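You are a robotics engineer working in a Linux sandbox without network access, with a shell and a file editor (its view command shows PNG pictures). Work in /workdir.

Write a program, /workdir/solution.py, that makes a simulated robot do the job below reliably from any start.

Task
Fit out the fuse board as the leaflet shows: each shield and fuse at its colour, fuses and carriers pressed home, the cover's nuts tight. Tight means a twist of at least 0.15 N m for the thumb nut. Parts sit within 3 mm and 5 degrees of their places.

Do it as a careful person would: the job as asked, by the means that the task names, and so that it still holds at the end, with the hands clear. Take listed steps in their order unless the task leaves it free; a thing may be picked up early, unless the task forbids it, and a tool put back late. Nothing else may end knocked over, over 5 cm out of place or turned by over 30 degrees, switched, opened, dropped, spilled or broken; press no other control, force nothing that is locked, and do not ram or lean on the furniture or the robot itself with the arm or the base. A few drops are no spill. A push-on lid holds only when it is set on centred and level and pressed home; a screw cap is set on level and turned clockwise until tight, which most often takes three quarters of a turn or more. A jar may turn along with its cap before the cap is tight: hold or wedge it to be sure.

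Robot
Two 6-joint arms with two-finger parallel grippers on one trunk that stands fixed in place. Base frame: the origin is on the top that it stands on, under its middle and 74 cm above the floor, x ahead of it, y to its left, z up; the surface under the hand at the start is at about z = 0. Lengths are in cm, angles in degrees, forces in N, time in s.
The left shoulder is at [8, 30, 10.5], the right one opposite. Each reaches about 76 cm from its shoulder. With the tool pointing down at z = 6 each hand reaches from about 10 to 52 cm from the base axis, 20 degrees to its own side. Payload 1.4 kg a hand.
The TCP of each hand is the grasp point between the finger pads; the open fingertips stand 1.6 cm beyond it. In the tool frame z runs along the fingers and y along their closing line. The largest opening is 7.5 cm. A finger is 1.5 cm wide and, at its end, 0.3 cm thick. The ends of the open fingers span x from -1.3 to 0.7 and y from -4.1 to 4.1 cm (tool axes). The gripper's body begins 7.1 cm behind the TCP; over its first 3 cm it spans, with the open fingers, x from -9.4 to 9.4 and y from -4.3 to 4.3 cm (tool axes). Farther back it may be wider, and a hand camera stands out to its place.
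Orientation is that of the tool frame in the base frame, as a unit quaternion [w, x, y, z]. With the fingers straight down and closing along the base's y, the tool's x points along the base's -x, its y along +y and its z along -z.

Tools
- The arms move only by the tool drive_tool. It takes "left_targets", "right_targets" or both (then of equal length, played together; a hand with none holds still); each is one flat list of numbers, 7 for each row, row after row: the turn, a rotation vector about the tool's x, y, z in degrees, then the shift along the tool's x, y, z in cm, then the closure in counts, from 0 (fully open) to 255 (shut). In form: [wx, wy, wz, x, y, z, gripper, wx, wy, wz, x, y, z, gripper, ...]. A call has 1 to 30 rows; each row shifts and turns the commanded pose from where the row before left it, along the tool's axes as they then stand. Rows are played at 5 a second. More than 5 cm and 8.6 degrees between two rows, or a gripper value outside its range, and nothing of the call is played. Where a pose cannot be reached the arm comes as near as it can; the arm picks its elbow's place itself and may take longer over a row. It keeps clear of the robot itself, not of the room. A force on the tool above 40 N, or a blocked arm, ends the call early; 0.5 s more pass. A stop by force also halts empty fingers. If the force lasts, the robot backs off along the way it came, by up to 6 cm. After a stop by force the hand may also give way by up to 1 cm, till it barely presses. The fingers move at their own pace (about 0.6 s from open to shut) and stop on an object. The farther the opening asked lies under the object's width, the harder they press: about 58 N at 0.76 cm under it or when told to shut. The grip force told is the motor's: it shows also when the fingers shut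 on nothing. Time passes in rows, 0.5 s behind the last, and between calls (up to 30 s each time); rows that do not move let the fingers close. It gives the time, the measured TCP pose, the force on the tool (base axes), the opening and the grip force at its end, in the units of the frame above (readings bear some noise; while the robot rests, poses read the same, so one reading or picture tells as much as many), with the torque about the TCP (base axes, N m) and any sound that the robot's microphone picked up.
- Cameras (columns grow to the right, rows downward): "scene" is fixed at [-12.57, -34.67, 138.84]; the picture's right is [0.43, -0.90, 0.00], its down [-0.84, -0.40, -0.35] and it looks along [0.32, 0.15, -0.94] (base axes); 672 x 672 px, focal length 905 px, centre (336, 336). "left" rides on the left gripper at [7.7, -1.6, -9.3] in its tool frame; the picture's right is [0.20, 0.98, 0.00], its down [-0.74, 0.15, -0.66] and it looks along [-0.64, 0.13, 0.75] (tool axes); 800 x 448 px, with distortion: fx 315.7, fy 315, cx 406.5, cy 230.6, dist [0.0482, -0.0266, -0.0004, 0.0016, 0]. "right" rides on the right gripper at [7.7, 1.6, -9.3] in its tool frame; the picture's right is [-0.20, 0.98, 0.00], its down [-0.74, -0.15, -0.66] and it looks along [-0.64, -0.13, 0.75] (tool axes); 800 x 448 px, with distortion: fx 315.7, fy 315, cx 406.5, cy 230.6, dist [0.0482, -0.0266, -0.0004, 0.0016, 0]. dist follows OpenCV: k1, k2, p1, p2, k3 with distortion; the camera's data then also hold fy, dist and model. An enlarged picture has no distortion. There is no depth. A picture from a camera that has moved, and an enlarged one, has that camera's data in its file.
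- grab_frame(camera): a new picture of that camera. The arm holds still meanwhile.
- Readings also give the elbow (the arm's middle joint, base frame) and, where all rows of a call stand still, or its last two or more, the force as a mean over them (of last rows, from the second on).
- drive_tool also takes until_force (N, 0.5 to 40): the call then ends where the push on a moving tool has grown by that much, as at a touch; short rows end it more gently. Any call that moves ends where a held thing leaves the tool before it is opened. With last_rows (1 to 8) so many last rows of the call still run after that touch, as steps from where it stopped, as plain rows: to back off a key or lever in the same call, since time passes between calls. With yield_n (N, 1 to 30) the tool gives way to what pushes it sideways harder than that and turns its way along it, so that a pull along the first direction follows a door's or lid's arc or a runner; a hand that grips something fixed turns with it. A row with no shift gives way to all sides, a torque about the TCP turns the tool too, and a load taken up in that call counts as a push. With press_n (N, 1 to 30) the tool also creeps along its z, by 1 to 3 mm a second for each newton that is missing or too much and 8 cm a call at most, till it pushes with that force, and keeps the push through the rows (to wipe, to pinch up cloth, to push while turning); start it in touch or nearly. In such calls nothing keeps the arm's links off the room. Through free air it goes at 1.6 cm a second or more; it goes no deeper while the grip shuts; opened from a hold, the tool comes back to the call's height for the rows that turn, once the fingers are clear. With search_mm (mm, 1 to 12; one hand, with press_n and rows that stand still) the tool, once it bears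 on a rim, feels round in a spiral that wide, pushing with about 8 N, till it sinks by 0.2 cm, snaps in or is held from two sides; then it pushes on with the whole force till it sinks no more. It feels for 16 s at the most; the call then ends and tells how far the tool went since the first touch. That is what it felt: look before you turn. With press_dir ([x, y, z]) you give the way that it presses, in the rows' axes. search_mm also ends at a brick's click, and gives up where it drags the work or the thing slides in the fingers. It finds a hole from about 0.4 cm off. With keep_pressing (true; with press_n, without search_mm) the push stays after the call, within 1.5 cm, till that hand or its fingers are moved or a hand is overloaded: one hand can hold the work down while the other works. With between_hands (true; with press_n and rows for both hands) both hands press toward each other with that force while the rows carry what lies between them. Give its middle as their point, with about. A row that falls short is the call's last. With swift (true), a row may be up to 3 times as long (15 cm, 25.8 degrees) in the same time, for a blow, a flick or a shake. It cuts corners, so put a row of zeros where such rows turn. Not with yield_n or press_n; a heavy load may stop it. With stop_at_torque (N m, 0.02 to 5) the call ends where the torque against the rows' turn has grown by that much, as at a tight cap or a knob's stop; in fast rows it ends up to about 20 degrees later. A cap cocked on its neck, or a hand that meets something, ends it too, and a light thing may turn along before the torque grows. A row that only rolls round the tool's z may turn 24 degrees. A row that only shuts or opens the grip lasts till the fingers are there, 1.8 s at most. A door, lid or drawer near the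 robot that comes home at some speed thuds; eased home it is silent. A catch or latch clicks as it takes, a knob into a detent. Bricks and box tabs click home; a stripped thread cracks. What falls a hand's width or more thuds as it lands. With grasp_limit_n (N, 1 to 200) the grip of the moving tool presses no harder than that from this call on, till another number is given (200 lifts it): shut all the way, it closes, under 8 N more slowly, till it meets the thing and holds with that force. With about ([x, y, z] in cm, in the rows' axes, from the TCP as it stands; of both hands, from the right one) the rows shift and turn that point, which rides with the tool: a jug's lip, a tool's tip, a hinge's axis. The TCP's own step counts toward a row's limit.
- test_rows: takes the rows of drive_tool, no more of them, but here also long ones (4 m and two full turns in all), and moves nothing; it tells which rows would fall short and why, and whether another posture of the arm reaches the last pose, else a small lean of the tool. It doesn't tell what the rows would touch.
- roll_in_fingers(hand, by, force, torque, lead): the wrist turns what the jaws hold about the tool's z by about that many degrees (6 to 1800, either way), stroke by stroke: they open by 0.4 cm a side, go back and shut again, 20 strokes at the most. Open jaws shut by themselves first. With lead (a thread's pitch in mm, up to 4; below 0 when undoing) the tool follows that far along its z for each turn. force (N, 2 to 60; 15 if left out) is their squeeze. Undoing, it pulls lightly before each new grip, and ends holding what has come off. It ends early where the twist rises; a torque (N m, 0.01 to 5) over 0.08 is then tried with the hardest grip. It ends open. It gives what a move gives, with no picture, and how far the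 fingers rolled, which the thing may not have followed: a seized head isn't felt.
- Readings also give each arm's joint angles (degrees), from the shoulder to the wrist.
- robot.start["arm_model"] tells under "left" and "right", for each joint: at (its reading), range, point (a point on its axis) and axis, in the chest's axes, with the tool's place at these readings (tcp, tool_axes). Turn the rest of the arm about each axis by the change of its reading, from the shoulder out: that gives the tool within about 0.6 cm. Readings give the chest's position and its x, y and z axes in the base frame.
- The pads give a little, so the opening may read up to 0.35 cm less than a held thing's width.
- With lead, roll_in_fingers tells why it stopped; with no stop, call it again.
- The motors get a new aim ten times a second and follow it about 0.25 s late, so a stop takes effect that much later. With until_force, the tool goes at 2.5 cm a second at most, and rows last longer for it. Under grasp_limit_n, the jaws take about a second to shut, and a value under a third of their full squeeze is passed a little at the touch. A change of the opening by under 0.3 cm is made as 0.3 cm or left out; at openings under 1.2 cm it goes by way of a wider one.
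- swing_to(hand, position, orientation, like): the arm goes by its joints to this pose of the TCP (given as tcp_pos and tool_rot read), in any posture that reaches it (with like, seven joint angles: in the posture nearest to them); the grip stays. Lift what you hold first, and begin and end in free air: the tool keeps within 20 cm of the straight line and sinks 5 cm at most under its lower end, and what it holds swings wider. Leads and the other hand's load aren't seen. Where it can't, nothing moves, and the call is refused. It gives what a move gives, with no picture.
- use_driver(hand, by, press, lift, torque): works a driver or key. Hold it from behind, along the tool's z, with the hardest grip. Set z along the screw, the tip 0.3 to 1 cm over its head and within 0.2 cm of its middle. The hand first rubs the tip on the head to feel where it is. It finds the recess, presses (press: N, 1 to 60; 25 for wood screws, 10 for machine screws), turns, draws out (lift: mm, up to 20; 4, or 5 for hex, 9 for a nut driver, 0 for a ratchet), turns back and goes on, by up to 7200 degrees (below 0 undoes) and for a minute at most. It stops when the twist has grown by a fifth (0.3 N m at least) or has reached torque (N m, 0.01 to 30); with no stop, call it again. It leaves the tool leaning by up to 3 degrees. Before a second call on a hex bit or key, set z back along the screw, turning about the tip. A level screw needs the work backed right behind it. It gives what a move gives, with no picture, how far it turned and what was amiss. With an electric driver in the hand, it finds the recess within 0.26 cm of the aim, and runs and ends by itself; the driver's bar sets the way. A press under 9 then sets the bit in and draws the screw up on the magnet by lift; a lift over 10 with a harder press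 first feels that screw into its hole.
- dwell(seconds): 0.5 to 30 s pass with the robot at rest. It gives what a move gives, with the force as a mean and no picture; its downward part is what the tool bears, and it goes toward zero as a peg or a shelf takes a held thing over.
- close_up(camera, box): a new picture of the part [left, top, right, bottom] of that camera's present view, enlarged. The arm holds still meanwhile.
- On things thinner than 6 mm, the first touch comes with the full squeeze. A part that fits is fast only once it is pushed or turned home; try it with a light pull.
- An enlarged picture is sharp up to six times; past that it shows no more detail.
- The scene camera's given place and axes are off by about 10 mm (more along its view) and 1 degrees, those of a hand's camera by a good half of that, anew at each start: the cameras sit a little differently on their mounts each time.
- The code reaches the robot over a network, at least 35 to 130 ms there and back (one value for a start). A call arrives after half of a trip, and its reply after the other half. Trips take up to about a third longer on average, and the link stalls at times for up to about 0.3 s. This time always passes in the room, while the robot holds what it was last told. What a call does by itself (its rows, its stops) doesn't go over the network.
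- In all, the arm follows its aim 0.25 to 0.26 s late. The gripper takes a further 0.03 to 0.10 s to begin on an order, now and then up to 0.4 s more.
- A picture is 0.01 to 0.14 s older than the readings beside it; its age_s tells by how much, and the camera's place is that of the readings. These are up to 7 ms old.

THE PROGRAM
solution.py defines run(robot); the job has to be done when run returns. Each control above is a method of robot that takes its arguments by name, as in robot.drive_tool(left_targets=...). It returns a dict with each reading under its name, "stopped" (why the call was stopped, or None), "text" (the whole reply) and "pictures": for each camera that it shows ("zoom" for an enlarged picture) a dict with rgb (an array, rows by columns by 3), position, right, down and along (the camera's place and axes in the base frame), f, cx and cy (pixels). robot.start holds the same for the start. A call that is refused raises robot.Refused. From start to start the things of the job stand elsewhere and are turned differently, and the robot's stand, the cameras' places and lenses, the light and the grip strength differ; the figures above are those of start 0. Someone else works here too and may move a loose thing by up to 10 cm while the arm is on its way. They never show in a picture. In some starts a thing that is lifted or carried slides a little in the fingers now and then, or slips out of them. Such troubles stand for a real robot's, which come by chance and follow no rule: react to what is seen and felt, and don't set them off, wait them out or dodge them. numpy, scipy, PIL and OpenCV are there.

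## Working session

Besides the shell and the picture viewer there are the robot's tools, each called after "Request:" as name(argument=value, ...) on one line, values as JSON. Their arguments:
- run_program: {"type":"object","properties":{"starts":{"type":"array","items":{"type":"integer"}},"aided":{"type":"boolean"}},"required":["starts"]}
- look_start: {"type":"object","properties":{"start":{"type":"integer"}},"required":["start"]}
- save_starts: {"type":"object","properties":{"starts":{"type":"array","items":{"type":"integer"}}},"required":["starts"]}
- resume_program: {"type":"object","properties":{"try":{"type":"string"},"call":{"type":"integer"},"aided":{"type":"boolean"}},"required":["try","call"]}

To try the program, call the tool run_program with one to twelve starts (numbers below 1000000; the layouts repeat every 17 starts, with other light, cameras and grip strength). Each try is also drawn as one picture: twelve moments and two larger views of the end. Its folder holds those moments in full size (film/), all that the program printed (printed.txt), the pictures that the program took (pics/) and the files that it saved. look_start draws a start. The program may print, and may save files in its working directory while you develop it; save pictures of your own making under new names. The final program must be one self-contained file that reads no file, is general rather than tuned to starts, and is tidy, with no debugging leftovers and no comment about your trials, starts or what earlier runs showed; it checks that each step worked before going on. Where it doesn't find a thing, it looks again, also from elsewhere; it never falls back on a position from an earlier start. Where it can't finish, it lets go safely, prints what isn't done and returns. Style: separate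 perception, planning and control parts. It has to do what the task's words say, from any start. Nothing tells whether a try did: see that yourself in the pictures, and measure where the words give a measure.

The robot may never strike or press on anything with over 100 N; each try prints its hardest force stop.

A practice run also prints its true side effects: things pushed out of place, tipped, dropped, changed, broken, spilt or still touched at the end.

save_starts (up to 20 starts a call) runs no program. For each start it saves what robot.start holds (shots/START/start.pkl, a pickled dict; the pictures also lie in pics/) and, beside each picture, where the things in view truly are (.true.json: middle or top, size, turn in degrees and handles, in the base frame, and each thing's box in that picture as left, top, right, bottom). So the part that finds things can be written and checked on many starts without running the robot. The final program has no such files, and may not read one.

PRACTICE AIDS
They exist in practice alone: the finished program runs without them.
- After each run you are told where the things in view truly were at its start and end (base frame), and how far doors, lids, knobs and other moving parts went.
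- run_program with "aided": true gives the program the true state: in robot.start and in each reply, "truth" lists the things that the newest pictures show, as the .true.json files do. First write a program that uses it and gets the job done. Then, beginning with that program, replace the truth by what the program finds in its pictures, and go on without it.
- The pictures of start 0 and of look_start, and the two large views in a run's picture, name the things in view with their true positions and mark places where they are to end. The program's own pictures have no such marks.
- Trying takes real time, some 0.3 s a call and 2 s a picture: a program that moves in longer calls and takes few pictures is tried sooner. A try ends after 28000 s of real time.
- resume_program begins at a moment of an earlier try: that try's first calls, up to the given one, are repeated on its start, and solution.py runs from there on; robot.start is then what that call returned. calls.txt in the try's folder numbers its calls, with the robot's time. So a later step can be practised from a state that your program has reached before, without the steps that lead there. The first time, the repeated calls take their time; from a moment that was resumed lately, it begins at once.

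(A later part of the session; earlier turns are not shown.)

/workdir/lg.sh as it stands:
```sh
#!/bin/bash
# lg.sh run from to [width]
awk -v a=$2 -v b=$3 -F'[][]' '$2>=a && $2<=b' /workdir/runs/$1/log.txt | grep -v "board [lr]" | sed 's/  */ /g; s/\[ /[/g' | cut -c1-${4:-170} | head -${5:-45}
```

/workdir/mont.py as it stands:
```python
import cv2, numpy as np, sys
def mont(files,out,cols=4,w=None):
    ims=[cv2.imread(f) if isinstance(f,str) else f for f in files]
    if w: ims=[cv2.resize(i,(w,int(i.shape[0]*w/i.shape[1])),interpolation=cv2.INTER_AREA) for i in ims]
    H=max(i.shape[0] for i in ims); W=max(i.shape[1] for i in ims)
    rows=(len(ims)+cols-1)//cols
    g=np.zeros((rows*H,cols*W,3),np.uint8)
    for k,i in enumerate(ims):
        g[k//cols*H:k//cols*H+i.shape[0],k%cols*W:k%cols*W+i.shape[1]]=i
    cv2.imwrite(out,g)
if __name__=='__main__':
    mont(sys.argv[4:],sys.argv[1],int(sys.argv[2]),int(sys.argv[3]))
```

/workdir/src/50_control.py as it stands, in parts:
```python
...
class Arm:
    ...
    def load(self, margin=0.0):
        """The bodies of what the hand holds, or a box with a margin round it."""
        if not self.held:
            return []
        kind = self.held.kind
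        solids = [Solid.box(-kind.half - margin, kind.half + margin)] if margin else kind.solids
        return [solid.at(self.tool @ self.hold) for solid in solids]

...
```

```bash
cd /workdir; grep -B3 "out of reach" runs/062_start101/log.txt runs/062_start118/log.txt | grep -v "board [lr]" | sed 's/  */ /g' | cut -c1-190 | head -30; ./lg.sh 070_start131 395 485 200 50
```

```text
runs/062_start101/log.txt-[768] press z 7.94 F [ 0.56 1.53 22.42] w 4.58
runs/062_start101/log.txt-[769] press z 7.85 F [ 0.75 1.63 25.41] w 4.58
runs/062_start101/log.txt-[770] press z 8.51 F [-0.9 1.22 5.22] w 4.58
runs/062_start101/log.txt:[771] !! Trying again: the right arm stopped: out of reach
--
runs/062_start118/log.txt-[703] press z 7.88 F [ 0.22 1.92 21.9 ] w 4.6
runs/062_start118/log.txt-[704] press z 7.75 F [ 1.14 1.89 25.19] w 4.6
runs/062_start118/log.txt-[705] press z 8.40 F [0.01 0.89 6.47] w 4.6
runs/062_start118/log.txt:[706] !! Trying again: the right arm stopped: out of reach
[396] press z 7.51 F [0.12 0.26 0.19] w 0.0
[401] seated l 0.61 [32.19 5.9 6.8 ] slope 2.4 yaw -88.0 
[401] >> seated white fuse [-0. -0. 0.35 2.56 0. 1.69] [([33.6, 7.2, 4.5], 103.0, 134, [4.1, 5.0])]
[406] seated l 0.49 [32.34 5.85 7.07] slope 0.3 yaw -89.8 
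[406] >> seated white fuse None [([33.6, 7.2, 4.5], 103.0, 134, [4.1, 5.0])]
[411] seated l 0.40 [32.11 5.87 7.27] slope 0.6 yaw -89.8 
[411] >> seated white fuse None [([33.6, 7.2, 4.5], 103.0, 134, [4.1, 5.0])]
[416] seated l 0.53 [32.17 5.96 6.96] slope 12.5 yaw -85.7 
[416] >> seated white fuse [0. -0.05 0.49 12.66 -0.41 3.97] [([33.6, 7.2, 4.5], 103.0, 134, [4.1, 5.0])]
[422] press z 7.23 F [-1.85 -0.37 21.48] w 0.0
[423] press z 6.83 F [-1.13 -1.03 29.46] w 0.0
[424] press z 7.54 F [0.74 -1.06 4.86] w 0.0
[429] seated l 0.59 [32.16 5.84 6.76] slope 8.6 yaw -84.2 
[429] >> seated white fuse [-0. 0.02 0.34 8.71 -0.58 5.66] [([33.6, 7.2, 4.5], 103.0, 134, [4.1, 5.0])]
[434] seated l 0.49 [32.33 5.85 7.05] slope 1.1 yaw -89.0 
[434] >> seated white fuse None [([33.6, 7.2, 4.5], 103.0, 134, [4.1, 5.0])]
[439] seated l 0.42 [32.14 5.9 7.27] slope 0.1 yaw -89.8 
[439] >> seated white fuse None [([33.6, 7.2, 4.5], 103.0, 134, [4.1, 5.0])]
[444] seated l 0.49 [32.17 5.97 6.98] slope 3.6 yaw -87.3 
[444] >> seated white fuse None [([33.6, 7.2, 4.5], 103.0, 134, [4.1, 5.0])]
[444] !! Trying again: the white fuse isn't home
[445] choose white fuse [32.16 5.84 6.76] left cost 1.6 open 3.9 skew 0 lean 9 relay
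[451] observe 0.0s 
[452] thing l 0.72 [32.03 7.44 5.53] slope 55.0 yaw 60.6 white fuse -> [32.16 5.84 6.76] 9 96 0.59
[452] !! Trying again: the white fuse isn't where it was
[454] observe 0.7s 
[455] observe 1.9s 
[456] observe 0.0s 
[457] observe 0.2s 
[461] observe 1.1s white fuse [28.3, 2.5, 4.0] 0.71
[461] observe 3.0s 
[461] observe 2.5s 
[462] observe 2.6s 
[462] observe 3.6s 
[462] observe 2.6s 
[462] choose white fuse [28.33 2.55 4.02] left cost 1.9 open 2.2 skew 0 lean 32 relay
[468] observe 0.3s 
[469] thing l 0.61 [28.06 3.23 4.39] slope 60.2 yaw 38.3 white fuse -> [28.33 2.55 4.02] 53 30 0.71
[469] !! Trying again: the white fuse isn't where it was
[474] observe 2.6s white fuse [33.5, 8.0, 4.4] 0.81
[474] observe 7.9s white fuse [31.4, 7.5, 8.0] 0.73
[474] observe 3.1s 
[475] observe 3.6s 
[475] observe 3.8s 
[475] observe 5.5s 
[476] choose white fuse [31.41 7.54 7.98] left cost 3.2 open 2.2 skew 0 lean 47 relay
[482] observe 1.0s 
[483] thing l 0.64 [32.11 7.24 6.27] slope 2.1 yaw 90.3 white fuse -> [31.41 7.54 7.98] 33 84 0.73
[483] !! Trying again: the white fuse isn't where it was
```

```bash
cd /workdir; ./lg.sh 070_start134 930 1002 200 50; python3 - <<'Q'
import pickle,sys
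sys.path.insert(0,'/workdir/dev')
import numpy as np
np.set_printoptions(precision=2,suppress=True,linewidth=200)
for r,lo,hi in(('070_start130',792,800),('070_start128',1706,1714)):
    f=open('runs/%s/lag.pkl'%r,'rb')
    while True:
        try: x=pickle.load(f)
        except EOFError: break
        if lo<=x[0]<=hi: print(x[0],x[4],x[5],x[8][:2])
st=pickle.load(open('shots/0/start.pkl','rb')); print(st['arm_model']['left']['range'])
Q
```

```text
[930] observe 1.6s carrier [13.6, 25.3, 1.6] 0.74
[931] observe 0.2s 
[932] observe 0.0s 
[933] observe 0.0s 
[940] choose carrier [13.59 25.27 1.59] left cost 2.1 open 7.1 skew -20 lean 20 relay
[944] observe 0.9s 
[945] thing l 0.88 [13.46 24.97 1.62] slope 0.4 yaw 37.4 carrier -> [13.45 24.97 1.62] 0 37 0.88
[948] thing l 0.96 [13.39 24.99 1.62] slope 0.5 yaw 37.5 carrier -> [13.37 24.99 1.62] 0 37 0.96
[951] shut z 3.46 F [-0.5 0.25 -0.04] w 5.2
[953] held l 0.85 [13.52 24.98 3.57] slope 0.4 yaw 37.8 grip [0.39 -0.19 2.09 -3.4 19.94 19.88] w 5.19
[960] observe 0.0s 
[961] held l 0.85 [19.98 5.98 8.09] slope 0.4 yaw 39.7 grip [0.41 -0.17 2.03 -3.27 20.17 19.84] w 5.19
[968] lower 0.68 z 3.50 F [0.7 0.9 4.8] w 5.19
[976] choose carrier [19.89 5.86 1.59] left cost 0.3 open 6.2 skew 0 lean 0 direct
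[982] observe 0.1s 
[983] thing l 0.88 [20.28 5.97 1.89] slope 1.4 yaw 40.4 carrier -> [20.27 6.01 1.83] 0 40 0.88
[987] thing l 0.97 [20.19 6.01 1.79] slope 1.2 yaw 40.3 carrier -> [20.18 6.04 1.74] 0 40 0.97
[992] shut z 3.47 F [0.07 0.6 -0.13] w 4.59
[994] held l 0.74 [19.64 5.64 5.22] slope 45.7 yaw 40.7 grip [0.21 -0.02 0.81 -70.16 -1.81 165.67] w 4.59
[994] !! Trying again: there is no place to lay the carrier
[995] held l 0.77 [19.64 5.62 5.2 ] slope 45.8 yaw 40.2 grip [0.2 -0.02 0.83 70.33 0.15 -165.63] w 4.59
[996] !! Trying again: there is no place to lay the carrier
[997] held l 0.74 [19.7 5.59 8.04] slope 46.3 yaw 40.6 grip [0.07 -0.02 0.9 70.97 0.61 -165.32] w 4.59
[998] !! Trying again: there is no place to lay the carrier
[999] held l 0.35 [19.74 5.51 11.06] slope 46.2 yaw 40.4 grip [0.07 -0.02 0.9 70.97 0.61 -165.32] w 4.59
[1000] !! Trying again: there is no place to lay the carrier
[1001] held l 0.23 [19.62 5.47 14.05] slope 46.3 yaw 40.7 grip [0.07 -0.02 0.9 70.97 0.61 -165.32] w 4.59
[1002] !! Trying again: there is no place to lay the carrier
[1002] !! Stopped: the green carrier couldn't be fitted
[1002] !! Not parked: there is no place to lay the carrier
[1002] !! Not done: green carrier, cover, left nut, right nut
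[1002] real 802
792 [  4.93  -4.98 114.56  65.92  89.41 -84.03] [  5.16  -5.21 114.1   66.32  89.51 -84.1 ] ['glide', 'glide']
793 [  4.93  -4.9  115.23  65.15  89.41 -84.03] [  5.15  -5.21 114.69  65.72  89.52 -84.1 ] ['glide', 'glide']
794 [  4.93  -4.81 115.91  64.39  89.41 -84.03] [  5.14  -4.99 115.36  64.91  89.52 -84.11] ['glide', 'glide']
795 [  5.62  -4.7  116.57  63.62  89.41 -84.03] [  5.37  -5.   115.84  64.36  89.53 -84.14] ['glide', 'glide']
796 [  5.62  -4.59 117.22  62.85  89.41 -84.03] [  5.35  -5.   116.08  64.1   89.52 -84.21] ['glide', 'glide']
1706 [ 49.66  34.87  60.34  84.59  90.   -28.92] [ 49.35  35.61  60.4   84.52  90.1  -28.92] ['glide', 'glide']
1708 [ 49.97  34.5   60.91  84.38  90.38 -33.03] [ 49.6   35.42  60.77  84.54  89.94 -31.  ] ['glide', 'glide']
1709 [ 50.3   34.    61.72  84.07  90.39 -36.7 ] [ 49.81  34.74  61.79  83.95  89.8  -34.38] ['glide', 'glide']
1710 [ 50.62  33.46  62.59  83.74  90.39 -40.38] [ 50.13  34.53  62.2   84.    89.85 -37.67] ['glide', 'glide']
1711 [ 50.92  32.89  63.51  83.39  90.39 -44.09] [ 50.35  33.73  63.36  83.33  89.78 -41.35] ['glide', 'glide']
1712 [ 51.2   32.28  64.48  83.04  90.39 -47.81] [ 50.62  33.15  64.26  82.95  89.82 -44.81] ['glide', 'glide']
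[[-148.0, 173.0], [-88.0, 118.0], [0.0, 0.0], [2.0, 175.0], [-88.0, 88.0], [2.0, 178.0], [-118.0, 118.0]]
```

```bash
cd /workdir; python3 mont.py v/a.png 3 560 $(ls runs/070_start134/dbg/* | grep -E "/(0961|0983|0987|0994|0997|1001)_"); ./lg.sh 070_start131 345 396 200 50
```

```text
[352] press z 8.11 F [-0.59 -0.15 11.41] w 2.18
[353] press z 8.03 F [-1.26 -0.35 18.33] w 2.18
[354] press z 8.28 F [-1. 0.07 2.61] w 2.18
[357] seated l 0.50 [32.18 5.87 6.51] slope 5.3 yaw -91.7 
[357] >> seated white fuse [-0. 0.01 0.13 -5.17 -0.21 -2.04] [([32.7, 4.7, 7.0], 91.0, 1, [6.7, 7.4])]
[365] press z 7.27 F [0.73 -0.83 15.91] w 0.0
[366] press z 7.13 F [-0.9 -0.04 23.41] w 0.0
[367] press z 7.07 F [-1.42 0.63 25.69] w 0.0
[368] press z 7.46 F [-1.14 0.61 4.15] w 0.0
[373] seated l 0.57 [32.22 5.87 6.86] slope 0.8 yaw -89.2 
[373] >> seated white fuse [-0. 0.01 0.39 0.92 -0. 0.47] [([33.6, 7.2, 4.5], 103.0, 134, [4.1, 5.0])]
[378] seated l 0.45 [32.23 5.84 7.33] slope 4.0 yaw -91.5 
[378] >> seated white fuse None [([33.6, 7.2, 4.5], 103.0, 134, [4.1, 5.0])]
[383] seated l 0.43 [32.15 5.86 7.36] slope 3.7 yaw -91.3 
[383] >> seated white fuse None [([33.6, 7.2, 4.5], 103.0, 134, [4.1, 5.0])]
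[388] seated l 0.52 [32.17 5.94 7.08] slope 4.3 yaw -87.1 
[388] >> seated white fuse [0. -0.05 0.58 4.45 0. 2.58] [([33.6, 7.2, 4.5], 103.0, 134, [4.1, 5.0])]
[394] .. drive_tool sound: None stopped: stopped in row 4 (left hand): the force on the tool passed its limit at 40 N (the readings are from after the stop); the commanded pose is now the measured one
[396] press z 7.51 F [0.12 0.26 0.19] w 0.0
```

View /workdir/v/a.png

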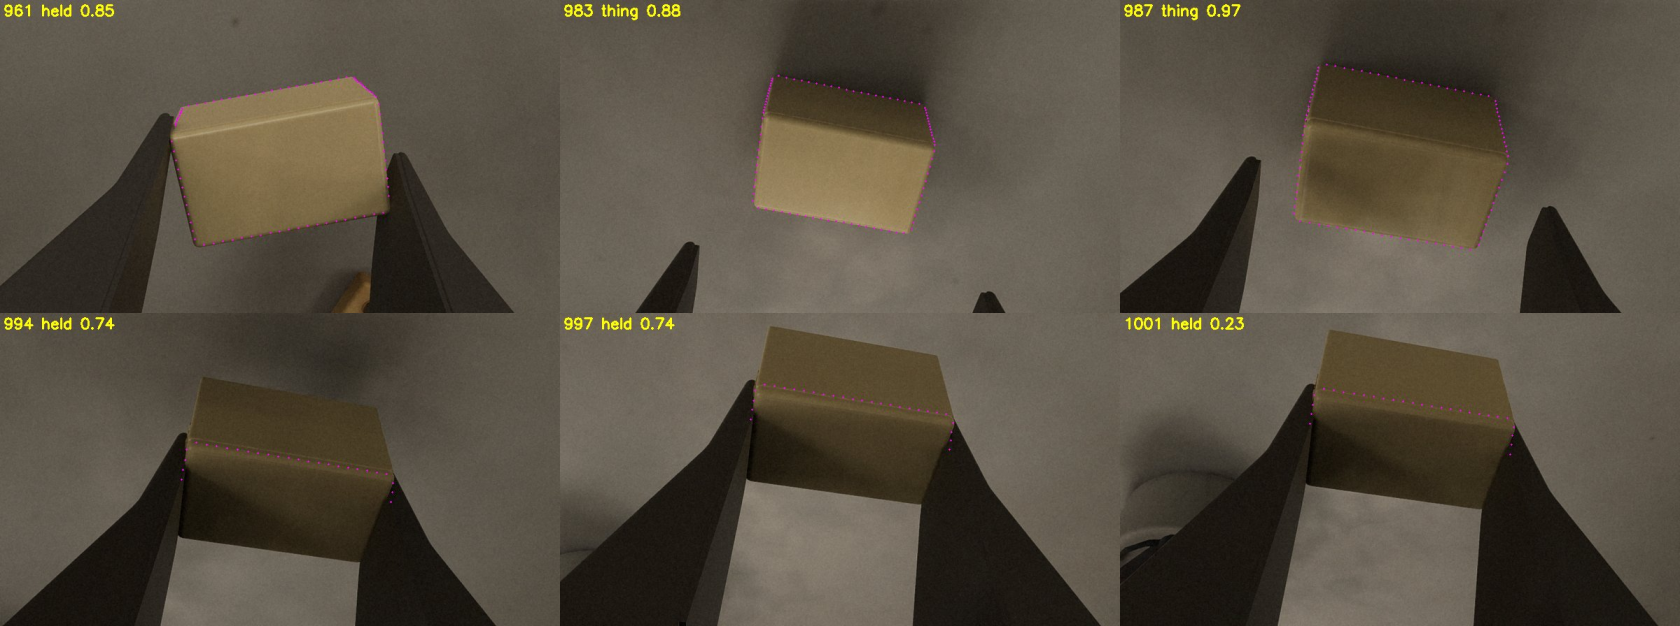

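```bash
cd /workdir; cat src/30_vision.py src/34_detect.py
```

```text
# ======================================================================================
# Perception
# ======================================================================================

Fit = namedtuple("Fit", "pose spread score")
Edges = namedtuple("Edges", "view points normals targets weights found")


def spread_of(*deviations):
    return np.diag(np.square(np.array(deviations, float)))


def camera_pose(picture):
    return frame(picture["position"], squared_up(np.column_stack([picture[k] for k in ("right", "down", "along")])))


class View:
    """A picture without distortion, with the place of its camera and the bodies that stand in its way."""

    def __init__(self, rgb, focal, centre, pose, blocks=()):
        self.log = np.add(rgb, 8, dtype=np.float32)
        np.log(cv2.GaussianBlur(self.log, (0, 0), 0.8, dst=self.log), out=self.log)
        self.size = np.array(rgb.shape[1::-1])
        self.focal, self.centre = focal, np.array(centre) - 0.5
        self.pose, self.blocks = pose, list(blocks)

    @property
    def eye(self):
        return self.pose[:3, 3]

    def local(self, points):
        return (np.asarray(points, float) - self.eye) @ self.pose[:3, :3]

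    def project(self, local):
        return local[..., :2] * (self.focal / np.maximum(local[..., 2:], 1e-3)) + self.centre.astype(local.dtype)

    def pixels(self, points):
        return self.project(self.local(points))

    def scale(self, point):
        """Pixels to a cm at a point."""
        return self.focal / max(self.local(point)[2], 2.0)

    def ground(self, pixel, height):
        """The point at a height that shows at a pixel; far away where the pixel looks above it."""
        ray = self.pose[:3, :3] @ np.r_[(pixel - self.centre) / self.focal, 1]
        return self.eye + ray * (height - self.eye[2]) / min(ray[2], -0.02)

    def shows(self, points, blocks=(), border=3):
        pixels = self.pixels(points)
        shown = ((pixels > border) & (pixels < self.size - 1 - border)).all(1) & (self.local(points)[:, 2] > 2)
        shown[shown] = ~hidden(self.blocks + list(blocks), self.eye, points[shown], 0.03)
        return shown

    def sample(self, pixels):
        """The logarithm of the colour at some pixels."""
        pixels = pixels.astype(np.float32)
        return cv2.remap(self.log, pixels[..., 0], pixels[..., 1], cv2.INTER_LINEAR, borderMode=cv2.BORDER_REPLICATE)

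    def contour(self, shape, pose, blocks=()):
        """The samples of a shape that show in this picture, in the shape's frame."""
        outline = shape.outline(carry(inverse(pose), self.eye))
        shown = self.shows(carry(pose, outline.points), blocks)
        return Outline(*(column[shown] for column in outline))

    def share(self, shape, pose, blocks):
        """How much of a shape's contour shows."""
        whole = shape.outline(carry(inverse(pose), self.eye))
        return len(self.contour(shape, pose, blocks).index) / max(len(whole.index), 1)

    def rates(self, pose, points, normals):
        """Pixels that points of a thing move along normals with each shift and turn of the thing."""
        local = self.local(carry(pose, points))
        depth = local[:, 2:]
        rate = np.hstack([normals / depth, -dot(normals, local[:, :2])[:, None] / depth ** 2]) * self.focal
        rate = rate @ self.pose[:3, :3].T @ pose[:3, :3]
        return np.hstack([rate, np.radians(np.cross(points, rate))])


def find_edges(view, shape, pose, reach, blocks):
    """Looks across a shape's contour, reach pixels each way, for the edges of the picture."""
    index, points, outward = view.contour(shape, pose, blocks)
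    if len(index) == 0:
        return None
    pixels = view.pixels(carry(pose, points))
    tangents = unit(view.pixels(carry(pose, points + 0.01 * shape.along[index])) - pixels)
    normals = tangents[:, ::-1] * (1, -1)
    normals *= np.where(dot(normals, view.pixels(carry(pose, points + 0.01 * outward)) - pixels) < 0, -1, 1)[:, None]
    offsets = np.arange(-reach - 1, reach + 2)
    lines = pixels[:, None] + normals[:, None] * offsets[:, None]
    colours = sum(np.exp(view.sample(lines + tangents[:, None] * side)) for side in (-1.5, 0, 1.5)) / 3
    change, step, offsets = (colours[:, :-2] - colours[:, 2:]) / 2, shape.step[index], offsets[1:-1]
    strength = np.where(step.any(1)[:, None], dot(change, step[:, None]), np.linalg.norm(change, axis=2))
    shaded = (step.min(1) > 0.55)[:, None]    # in shade, white may be darker than what lies behind it
    strength = np.maximum(strength, -0.7 * strength * shaded)
    strength = np.maximum(strength, dot(change, (step - step.mean(1, keepdims=True))[:, None]))
    middle = strength[:, 1:-1]
    peaks = np.where((middle > strength[:, :-2]) & (middle >= strength[:, 2:]), middle, 0)
    best = np.argmax(np.sqrt(np.maximum(peaks, 0)) * np.exp(-0.5 * (offsets[1:-1] / reach) ** 2), axis=1)
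    rows = np.arange(len(index))
    before, peak, after = (strength[rows, best + k] for k in range(3))
    shift = offsets[best + 1] + np.clip(0.5 * (before - after) / np.minimum(before - 2 * peak + after, -1e-6), -1, 1)
    found = peaks[rows, best] > 2.5
    return Edges(view, points, normals, pixels + normals * shift[:, None], shape.weight[index],
                 found * np.clip(peak / 8, 0, 1))


def misses(edges, pose):
    return dot(edges.targets - edges.view.pixels(carry(pose, edges.points)), edges.normals)


def fit(views, shape, guess, spread, reach, blocks=(), start=None):
    """Lays a shape onto the edges in some pictures.

    The guess may be off as the covariance spread says; edges are sought within reach cm of it. The
    score is the share of the contour that an edge bears out.
    """
    pose, prior = guess if start is None else start, np.linalg.inv(spread)
    scales = [view.scale(pose[:3, 3]) for view in views]
    reaches = [reach]
    while reaches[-1] * max(scales) > 4:
        reaches.append(reaches[-1] * 0.6)
    for reach in reaches + reaches[-1:]:
        spans = [max(3, round(reach * scale)) for scale in scales]
        seen = [(find_edges(view, shape, pose, span, blocks), span) for view, span in zip(views, spans)]
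        seen = [(edges, span) for edges, span in seen if edges]
        if not seen:
            return Fit(guess, spread, 0.0)
        for lap in range(4):
            matrix, pull = prior.copy(), -prior @ step_between(guess, pose)
            for edges, span in seen:
                miss, rates = misses(edges, pose), edges.view.rates(pose, edges.points, edges.normals)
                slack = max(0.8, span * 0.5 * 0.6 ** lap)
                weights = edges.weights * edges.found / (1 + (miss / slack) ** 2) ** 2 / slack ** 2
                matrix += rates.T @ (rates * weights[:, None])
                pull += rates.T @ (weights * miss)
            pose = stepped(pose, np.linalg.solve(matrix, pull))
    agreed = total = 0
    for edges, _ in seen:
        close = np.abs(misses(edges, pose)) < max(1.0, 0.03 * edges.view.scale(pose[:3, 3]))
        agreed += edges.weights @ (close & (edges.found > 0))
        total += edges.weights.sum()
    step = step_between(guess, pose)
    likely = step @ prior @ step < 60
    return Fit(pose, np.linalg.inv(matrix), likely * agreed / (total + 3))


def scan(view, shape, poses, radius, blocks=(), grain=0.15, normal=Z):
    """Slides a shape from each pose over the plane with the given normal, within radius cm.

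    Gives (contrast, pose) for the place where the colours inside and outside its contour differ most
    in the expected way, the best first.
    """
    results = []
    for pose in poses:
        index, points, outward = view.contour(shape, pose, blocks)
        known = shape.step[index].any(1)
        if known.sum() < 8:
            continue
        index, points, outward = index[known], carry(pose, points[known]), outward[known] @ pose[:3, :3].T
        place = pose[:3, 3]
        gap = max(grain, 1.5 / view.scale(place))
        span = np.arange(-math.ceil(radius / gap / 1.2), math.ceil(radius / gap / 1.2) + 1) * gap * 1.2
        shifts = grid(span, span) @ circle(normal, 4)[:2]
        slides = (shifts @ view.pose[:3, :3]).astype(np.float32)[:, None]
        inner, outer = (view.sample(view.project(view.local(points + outward * side).astype(np.float32) + slides))
                        for side in (-gap, gap))
        weights = shape.weight[index]
        contrast = np.tanh(dot(inner - outer, shape.step[index]) / 0.25) @ weights / (weights.sum() + 6)
        best = np.argmax(contrast)
        results.append((contrast[best], shifted(pose, shifts[best])))
    return sorted(results, key=lambda result: -result[0])


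def locate(views, shape, poses, radius, spread, blocks=(), tries=2, grain=0.15, normal=Z):
    """Scans the first picture from some poses and fits the shape at the best places."""
    fits = [fit(views, shape, pose, spread, 2 * grain, blocks)
            for contrast, pose in scan(views[0], shape, poses, radius, blocks, grain, normal)[:tries] if contrast > 0.2]
    return max(fits, key=lambda found: found.score, default=Fit(poses[0], spread, 0.0))



def climb(views, shape, found, nudges, spread, blocks, good):
    """Fits anew from beside a fit, for as long as that does better and the score isn't good."""
    while found.score < good:
        fits = [fit(views, shape, stepped(found.pose, nudge), spread, 0.5, blocks) for nudge in nudges]
        best = max(fits, key=lambda each: each.score)
        if best.score < found.score + 0.02:
            break
        found = best
    return found

CELL = 0.2
PLAN_HEIGHT = 0.9    # above what the things lie on
TABLE = ((0.0, 68.0), (-88.0, 88.0))
TABLE_REACH = 63    # how far the table goes on to either side of the board
ALIKE = {"white": ["cream"], "brass": ["cream", "wood"]}


def ramp(value, low, high):
    return np.clip((value - low) / (high - low), 0, 1)


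def stitch(whole, tiles):
    """One sharp view from a whole picture and from enlargements of its parts, given row by row."""
    count, size = len(tiles), whole["rgb"].shape[0]
    part, rows = size // count, []
    for j, row in enumerate(tiles):
        rows.append([])
        for i, tile in enumerate(row):
            small = cv2.resize(tile["rgb"], (part, part), interpolation=cv2.INTER_AREA) + 1.0
            ratio = (whole["rgb"][j * part:(j + 1) * part, i * part:(i + 1) * part] + 1.0) / small
            rows[-1].append(cv2.transform(tile["rgb"], np.diag(np.median(ratio, axis=(0, 1)))))
    first = tiles[0][0]
    rgb = np.vstack([np.hstack(row) for row in rows])
    return View(rgb, first["f"], (first["cx"], first["cy"]), camera_pose(first))


class Plan:
    """A view laid flat onto a level plane, with how much each cell of it shows of each colour."""

    def __init__(self, view, height, around=None, radius=None, board=None):
        self.view, self.height = view, height
        limits = np.array(TABLE)
        if around is not None:
            limits = np.clip(np.array(around)[:2, None] + (-radius, radius), limits[:, :1] - 8, limits[:, 1:])
        self.xs, self.ys = (np.arange(low, high + CELL, CELL) for low, high in limits)
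        points = np.stack(np.broadcast_arrays(self.xs[:, None], self.ys[None, :], height), axis=-1)
        local = view.local(points)
        pixels = view.project(local)
        self.shown = (local[..., 2] > 2) & ((pixels > 0) & (pixels < view.size - 1)).all(-1)
        if board is not None:
            self.shown &= np.abs(self.ys - board[1, 3]) < TABLE_REACH
        log = view.sample(pixels)
        light, red, blue = log.mean(-1), log[..., 0] - log[..., 1], log[..., 2] - log[..., 1]
        grey = self.shown & (np.abs(red) < 0.22) & (np.abs(blue) < 0.25)
        if grey.sum() > 100:
            grey &= light > np.percentile(light[grey], 75) - 0.5
            red, blue = red - np.median(red[grey]), blue - np.median(blue[grey])
            grey &= np.hypot(red, blue) < 0.08
        lighter = light - self.surroundings(light, grey)
        self.colours = {
            "white": ramp(lighter, 0.05, 0.2) * ramp(np.hypot(red, blue), 0.2, 0.12),
            "blue": ramp(blue - red, 0.35, 0.6),
            "red": ramp(red, 0.55, 0.8),
            "green": ramp(-red, 0.2, 0.4) * ramp(-blue, 0.0, 0.15),
            "cream": ramp(-blue, 0.07, 0.14) * ramp(-blue, 0.55, 0.45) * ramp(np.abs(red), 0.2, 0.13),
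            "brass": ramp(-blue, 0.25, 0.55) * ramp(red, 0.55, 0.45) * ramp(red, -0.15, -0.05),
            "wood": ramp(-blue, 0.2, 0.35) * ramp(red, 0.1, 0.18) * ramp(red, 0.5, 0.4),
            "brown": ramp(red, 0.08, 0.2) * ramp(-lighter, 0.25, 0.5),
            "dark": ramp(-lighter, 0.2, 0.5) * ramp(red, 0.02, 0.1)}

    @staticmethod
    def surroundings(light, grey):
        """How light the bare table is round each cell."""
        weight = grey.astype(np.float32)
        mean = (light * weight).sum() / (weight.sum() + 1e-3)
        return (blur(light * weight, 3.0) + 0.02 * mean) / (blur(weight, 3.0) + 0.02)

    def should_show(self, thing, blocks):
        """Whether a thing's place and all round it show clearly."""
        corners = thing.place + grid((-1, 1), (-1, 1), [0]) * (thing.kind.half.max() + 1.5)
        within = (corners[:, :2] > (self.xs[0], self.ys[0])).all() and (corners[:, :2] < (self.xs[-1], self.ys[-1])).all()
        sharp = abs(thing.place[2] - self.height) < 2 and self.view.scale(thing.place) > 11
        return within and sharp and self.view.shows(corners, blocks, 12).all()

    def spots(self, colour, size, least, most):
        """Places where a patch of the colour, about size cm across, stands out; the clearest first."""
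        share = (self.colours[colour] * self.shown).astype(np.float32)
        response = blur(share, 0.35 * size) - blur(share, 0.9 * size)
        window = np.ones((2 * round(0.3 * size / CELL) + 1,) * 2, np.uint8)
        rows, columns = np.nonzero((response == cv2.dilate(response, window)) & (response > least))
        order = np.argsort(-response[rows, columns])[:most]
        return np.c_[self.xs[rows[order]], self.ys[columns[order]], np.full(len(order), self.height)]


def blur(image, size):
    """A plan blurred over size cm."""
    shrink = max(1, int(size / CELL / 3))
    small = cv2.resize(image, None, fx=1 / shrink, fy=1 / shrink, interpolation=cv2.INTER_AREA)
    small = cv2.GaussianBlur(small, (0, 0), size / CELL / shrink)
    return cv2.resize(small, image.shape[::-1], interpolation=cv2.INTER_CUBIC)


# How to seek each family: size of its patch of colour, least response, yaws to try, radius and grain of the scan,
# and the score that is enough.
Search = namedtuple("Search", "size least yaws radius grain enough")
SEARCHES = {
    "board": Search(16, 0.08, range(-135, -44, 5), 6.0, 0.35, 0.33),
    "rest": Search(8, 0.08, range(0, 180, 8), 4.0, 0.3, 0.55),
    "cover": Search(12, 0.025, range(0, 180, 5), 5.0, 0.25, 0.55),
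    "carrier": Search(4, 0.1, range(0, 180, 12), 1.5, 0.18, 0.65),
    "shield": Search(4.5, 0.05, range(0, 180, 12), 1.5, 0.15, 0.62),
    "nut": Search(2.2, 0.1, [0], 0.8, 0.12, 0.4),
    "fuse": Search(1.6, 0.04, range(0, 180, 15), 0.5, 0.1, 0.58)}
ROUGHLY_FLAT = spread_of(1, 1, 1, 3, 3, 10)
ANY_SLOPE = spread_of(1, 1, 1.2, 15, 1, 15)
ANY_TURN = spread_of(1, 1, 1, 6, 6, 6)


def lying_poses(kind, spot):
    return [upright(spot, yaw) for yaw in SEARCHES[kind.family].yaws]


def leaning_poses(spot):
    return [frame(spot, turn(Z * yaw) @ turn(X * tilt)) for tilt, step in ((28, 24), (55, 30), (88, 360)) for yaw in range(0, 360, step)]


def hollowness(view, pose, blocks):
    """How much the brightness steps at the rim of a carrier's top or underside, whichever shows; None if neither does."""
    eye = carry(inverse(pose), view.eye)
    rim = np.vstack([grid((-1.2, 1.2), np.linspace(-1.5, 1.5, 7), [0]), grid(np.linspace(-0.6, 0.6, 4), (-2.12, 2.12), [0])])
    level = Z * np.sign(eye[2]) * CARRIER_HALF[2]
    outer, inner = carry(pose, rim + level), carry(pose, np.clip(rim, (-0.7, -1.6, 0), (0.7, 1.6, 0)) + level)
    shown = view.shows(outer, blocks) & view.shows(inner, blocks)
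    if shown.sum() < 12 or abs(unit(eye - level)[2]) * view.scale(pose[:3, 3]) < 8:
        return None
    steps = view.sample(view.pixels(outer)[None]) - view.sample(view.pixels(inner)[None])
    return np.median(np.abs(steps[0, shown].mean(1)))


def vetted(view, kind, found, blocks):
    """A fit that is checked for what its outline doesn't tell."""
    if kind is CARRIER:
        step = hollowness(view, found.pose, blocks)
        if step is not None and (step > 0.24) == (carry(inverse(found.pose), view.eye)[2] > 0):
            return found._replace(pose=stepped(found.pose, (0, 0, 0, 0, 180, 0)))
    return found if kind.family != "fuse" or fuse_like(view, kind, found, blocks) else found._replace(score=0.55 * found.score)


def fuse_like(view, kind, found, blocks):
    """Whether a fuse's fit shows an even body between two metal caps."""
    radius, length = kind.half[:2]
    front = unit(carry(inverse(found.pose), view.eye) * (1, 0, 1)) * radius
    arc = np.array([turn(Y * angle) @ front for angle in (-45, -22, 0, 22, 45)])

    def colours(points):
        return view.sample(view.pixels(carry(found.pose, points))[None])[0]

    light = colours(front + np.outer(np.linspace(-1, 1, 9), Y * (length - 0.62))).mean(1)
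    likely = kind.colour != "white" or np.median(np.abs(light - np.median(light))) < 0.1
    for way in (-Y, Y):
        cap, body = arc + way * (length - 0.25), arc + way * (length - 0.75)
        shown = view.shows(carry(found.pose, cap), blocks)
        if shown.any() and np.linalg.norm(colours(cap) - colours(body), axis=1)[shown].mean() < 0.17:
            likely = False
    return likely


def best_of(fits):
    return max(fits, key=lambda found: found.score, default=Fit(np.eye(4), None, 0.0))


def spot_kind(view, kind, poses, radius, blocks, tries, grain):
    """The best fit of a kind of thing within radius of some poses, whichever way the light makes it look."""
    spread = ANY_SLOPE if kind.family == "fuse" else ROUGHLY_FLAT
    found = best_of(locate([view], shape, poses, radius, spread, blocks, tries, grain) for shape in kind.looks)
    return vetted(view, kind, found, blocks)


def spot_toppled(view, kind, spot, level, blocks):
    """The best fit of a kind of thing that has toppled near a spot. A nut's hub that shows makes it the surer."""
    search, fits = SEARCHES[kind.family], []
    for fall, half in itertools.product(kind.falls, (0, 180)):
        place = view.ground(view.pixels(spot), level + kind.rise(turn(fall)))
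        poses = [frame(place, turn(Z * yaw) @ turn(fall)) for yaw in range(half, half + 180, 12)]
        found = locate([view], kind.toppled_shape, poses, search.radius, ANY_TURN, blocks, 3, search.grain)
        hub = kind is NUT and unit(view.eye - place) @ found.pose[:3, 2] < -0.2
        fits.append(found._replace(score=found.score * (1.1 if hub else 0.95)))
    return vetted(view, kind, best_of(fits), blocks)


def identify(view, kind, spot, level, blocks, upset=False):
    """The best fit of a kind of thing that lies near a spot, at about a level, and that may have been upset."""
    search, fuse = SEARCHES[kind.family], kind.family == "fuse"
    spot = spot * (1, 1, 0) if kind is BOARD else view.ground(view.pixels(spot), level + kind.height)
    found = spot_kind(view, kind, lying_poses(kind, spot), search.radius, blocks, 2, search.grain)
    if fuse and found.score < 0.75 and (kind.colour != "white" or view.scale(spot) > 18):
        poses = leaning_poses(spot + unit(view.eye - spot) * 0.6)
        found = best_of([found, spot_kind(view, kind, poses, search.radius, blocks, 3, search.grain)])
    return best_of([found, spot_toppled(view, kind, spot, level, blocks)]) if upset else found


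def detect(plan, kind, blocks, taken=(), expected=(), upset=False):
    """Fits of a kind of thing wherever its colour shows in a plan or it is expected, the best first.

    Blocks are bodies that hide it; taken are bodies whose colour is already accounted for.
    """
    search, view, fits = SEARCHES[kind.family], plan.view, []
    spots = plan.spots(kind.colour, search.size, search.least, 200)
    for spot in [*spots[view.shows(spots, list(blocks) + list(taken))][:kind.count + 7], *expected]:
        if all(norm(spot[:2] - found.pose[:2, 3]) > kind.half[:2].min() for found in fits):
            found = identify(view, kind, spot, plan.height - PLAN_HEIGHT, blocks, upset)
            found = found._replace(score=found.score * ramp(view.share(kind.shape, found.pose, blocks), 0.1, 0.4))
            if found.score > search.enough:
                fits.append(found)
    fits.sort(key=lambda found: -found.score)
    return [found for k, found in enumerate(fits)
            if all(norm(found.pose[:2, 3] - other.pose[:2, 3]) > kind.half[:2].min() for other in fits[:k])]


def find_board(views, guess, doubt, blocks):
    """The board's fit in views from a hand, where the guess is about doubt cm off."""
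    spread = spread_of(0.8, 0.8, 0.8, 2.5, 2.5, 2.5) * doubt ** 2
    found = fit(views, BOARD.shape, guess, spread, 0.3, blocks)
    if found.score < 0.55 or doubt > 1:
        poses = [stepped(guess, (0, 0, z * doubt, 0, 0, yaw * doubt)) for z in (-1, -0.5, 0, 0.5, 1) for yaw in (-1.5, 0, 1.5)]
        found = max(found, locate(views, BOARD.shape, poses, 2 * doubt, spread, blocks, 5, 0.25), key=lambda each: each.score)
    nudges = [sign * np.array(nudge) for sign in (-1, 1) for nudge in
              ((0.7, 0, 0, 0, 0, 0), (1.5, 0, 0, 0, 0, 0), (0, 0.6, 0, 0, 0, 0), (0, 0, 1.2, 0, 0, 0), (0, 0, 0, 0, 3, 0), (0, 0, 0, 0, 0, 3))]
    return climb(views, BOARD.shape, found, nudges, spread, blocks, 0.82)


def sight_board(views):
    return best_of(found for view in views for found in detect(Plan(view, 3.5), BOARD, []))


def sight_leaflet(views, board):
    """The leaflet stands somewhere behind the board and faces the robot."""
    poses = [upright((58, board[1, 3] + aside, 0), yaw) for yaw in range(-120, -59, 4) for aside in (-20, 0, 20)]
    spread, blocks = spread_of(2, 2, 0.3, 1, 1, 4), BOARD.shape.bodies(board)
    return best_of(locate([view], LEAFLET.shape, poses, 13, spread, blocks, 4, 0.6) for view in views)
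```

```bash
cd /workdir; ./lg.sh 070_start131 305 352 200 50; python3 mont.py v/a.png 3 560 $(ls runs/070_start131/dbg/* | grep -E "/(033[0-9]|034[0-9]|0357|0373|0452)_" | grep -v board | tail -6)
```

```text
[309] held l 0.73 [32.32 5.6 7.44] slope 0.5 yaw -89.8 grip [-0.18 0.01 1.32 0. 0.21 -0. ] w 2.18
[320] lower 1.24 z 8.39 F [0.4 -1.5 4.7] w 2.18
[324] held l 0.72 [32.28 5.51 7.44] slope 0.3 yaw -89.8 grip [-0.23 0. 1.43 0. 0.21 -0. ] w 2.18
[334] press z 8.18 F [-1.21 -0.11 15.62] w 2.18
[335] press z 8.39 F [-1.85 1.62 0.04] w 2.18
[338] seated l 0.64 [32.31 5.91 6.99] slope 0.9 yaw -90.2 
[338] >> seated white fuse [0. 0.07 0.52 0.97 0. -0.67] [([32.3, 5.1, 7.0], 91.0, 2, [6.6, 7.3])]
[342] held l 0.70 [32.02 5.76 7.28] slope 1.0 yaw -89.8 grip [-0.22 0. 1.43 0. 0.21 -0. ] w 2.18
[352] press z 8.11 F [-0.59 -0.15 11.41] w 2.18
```

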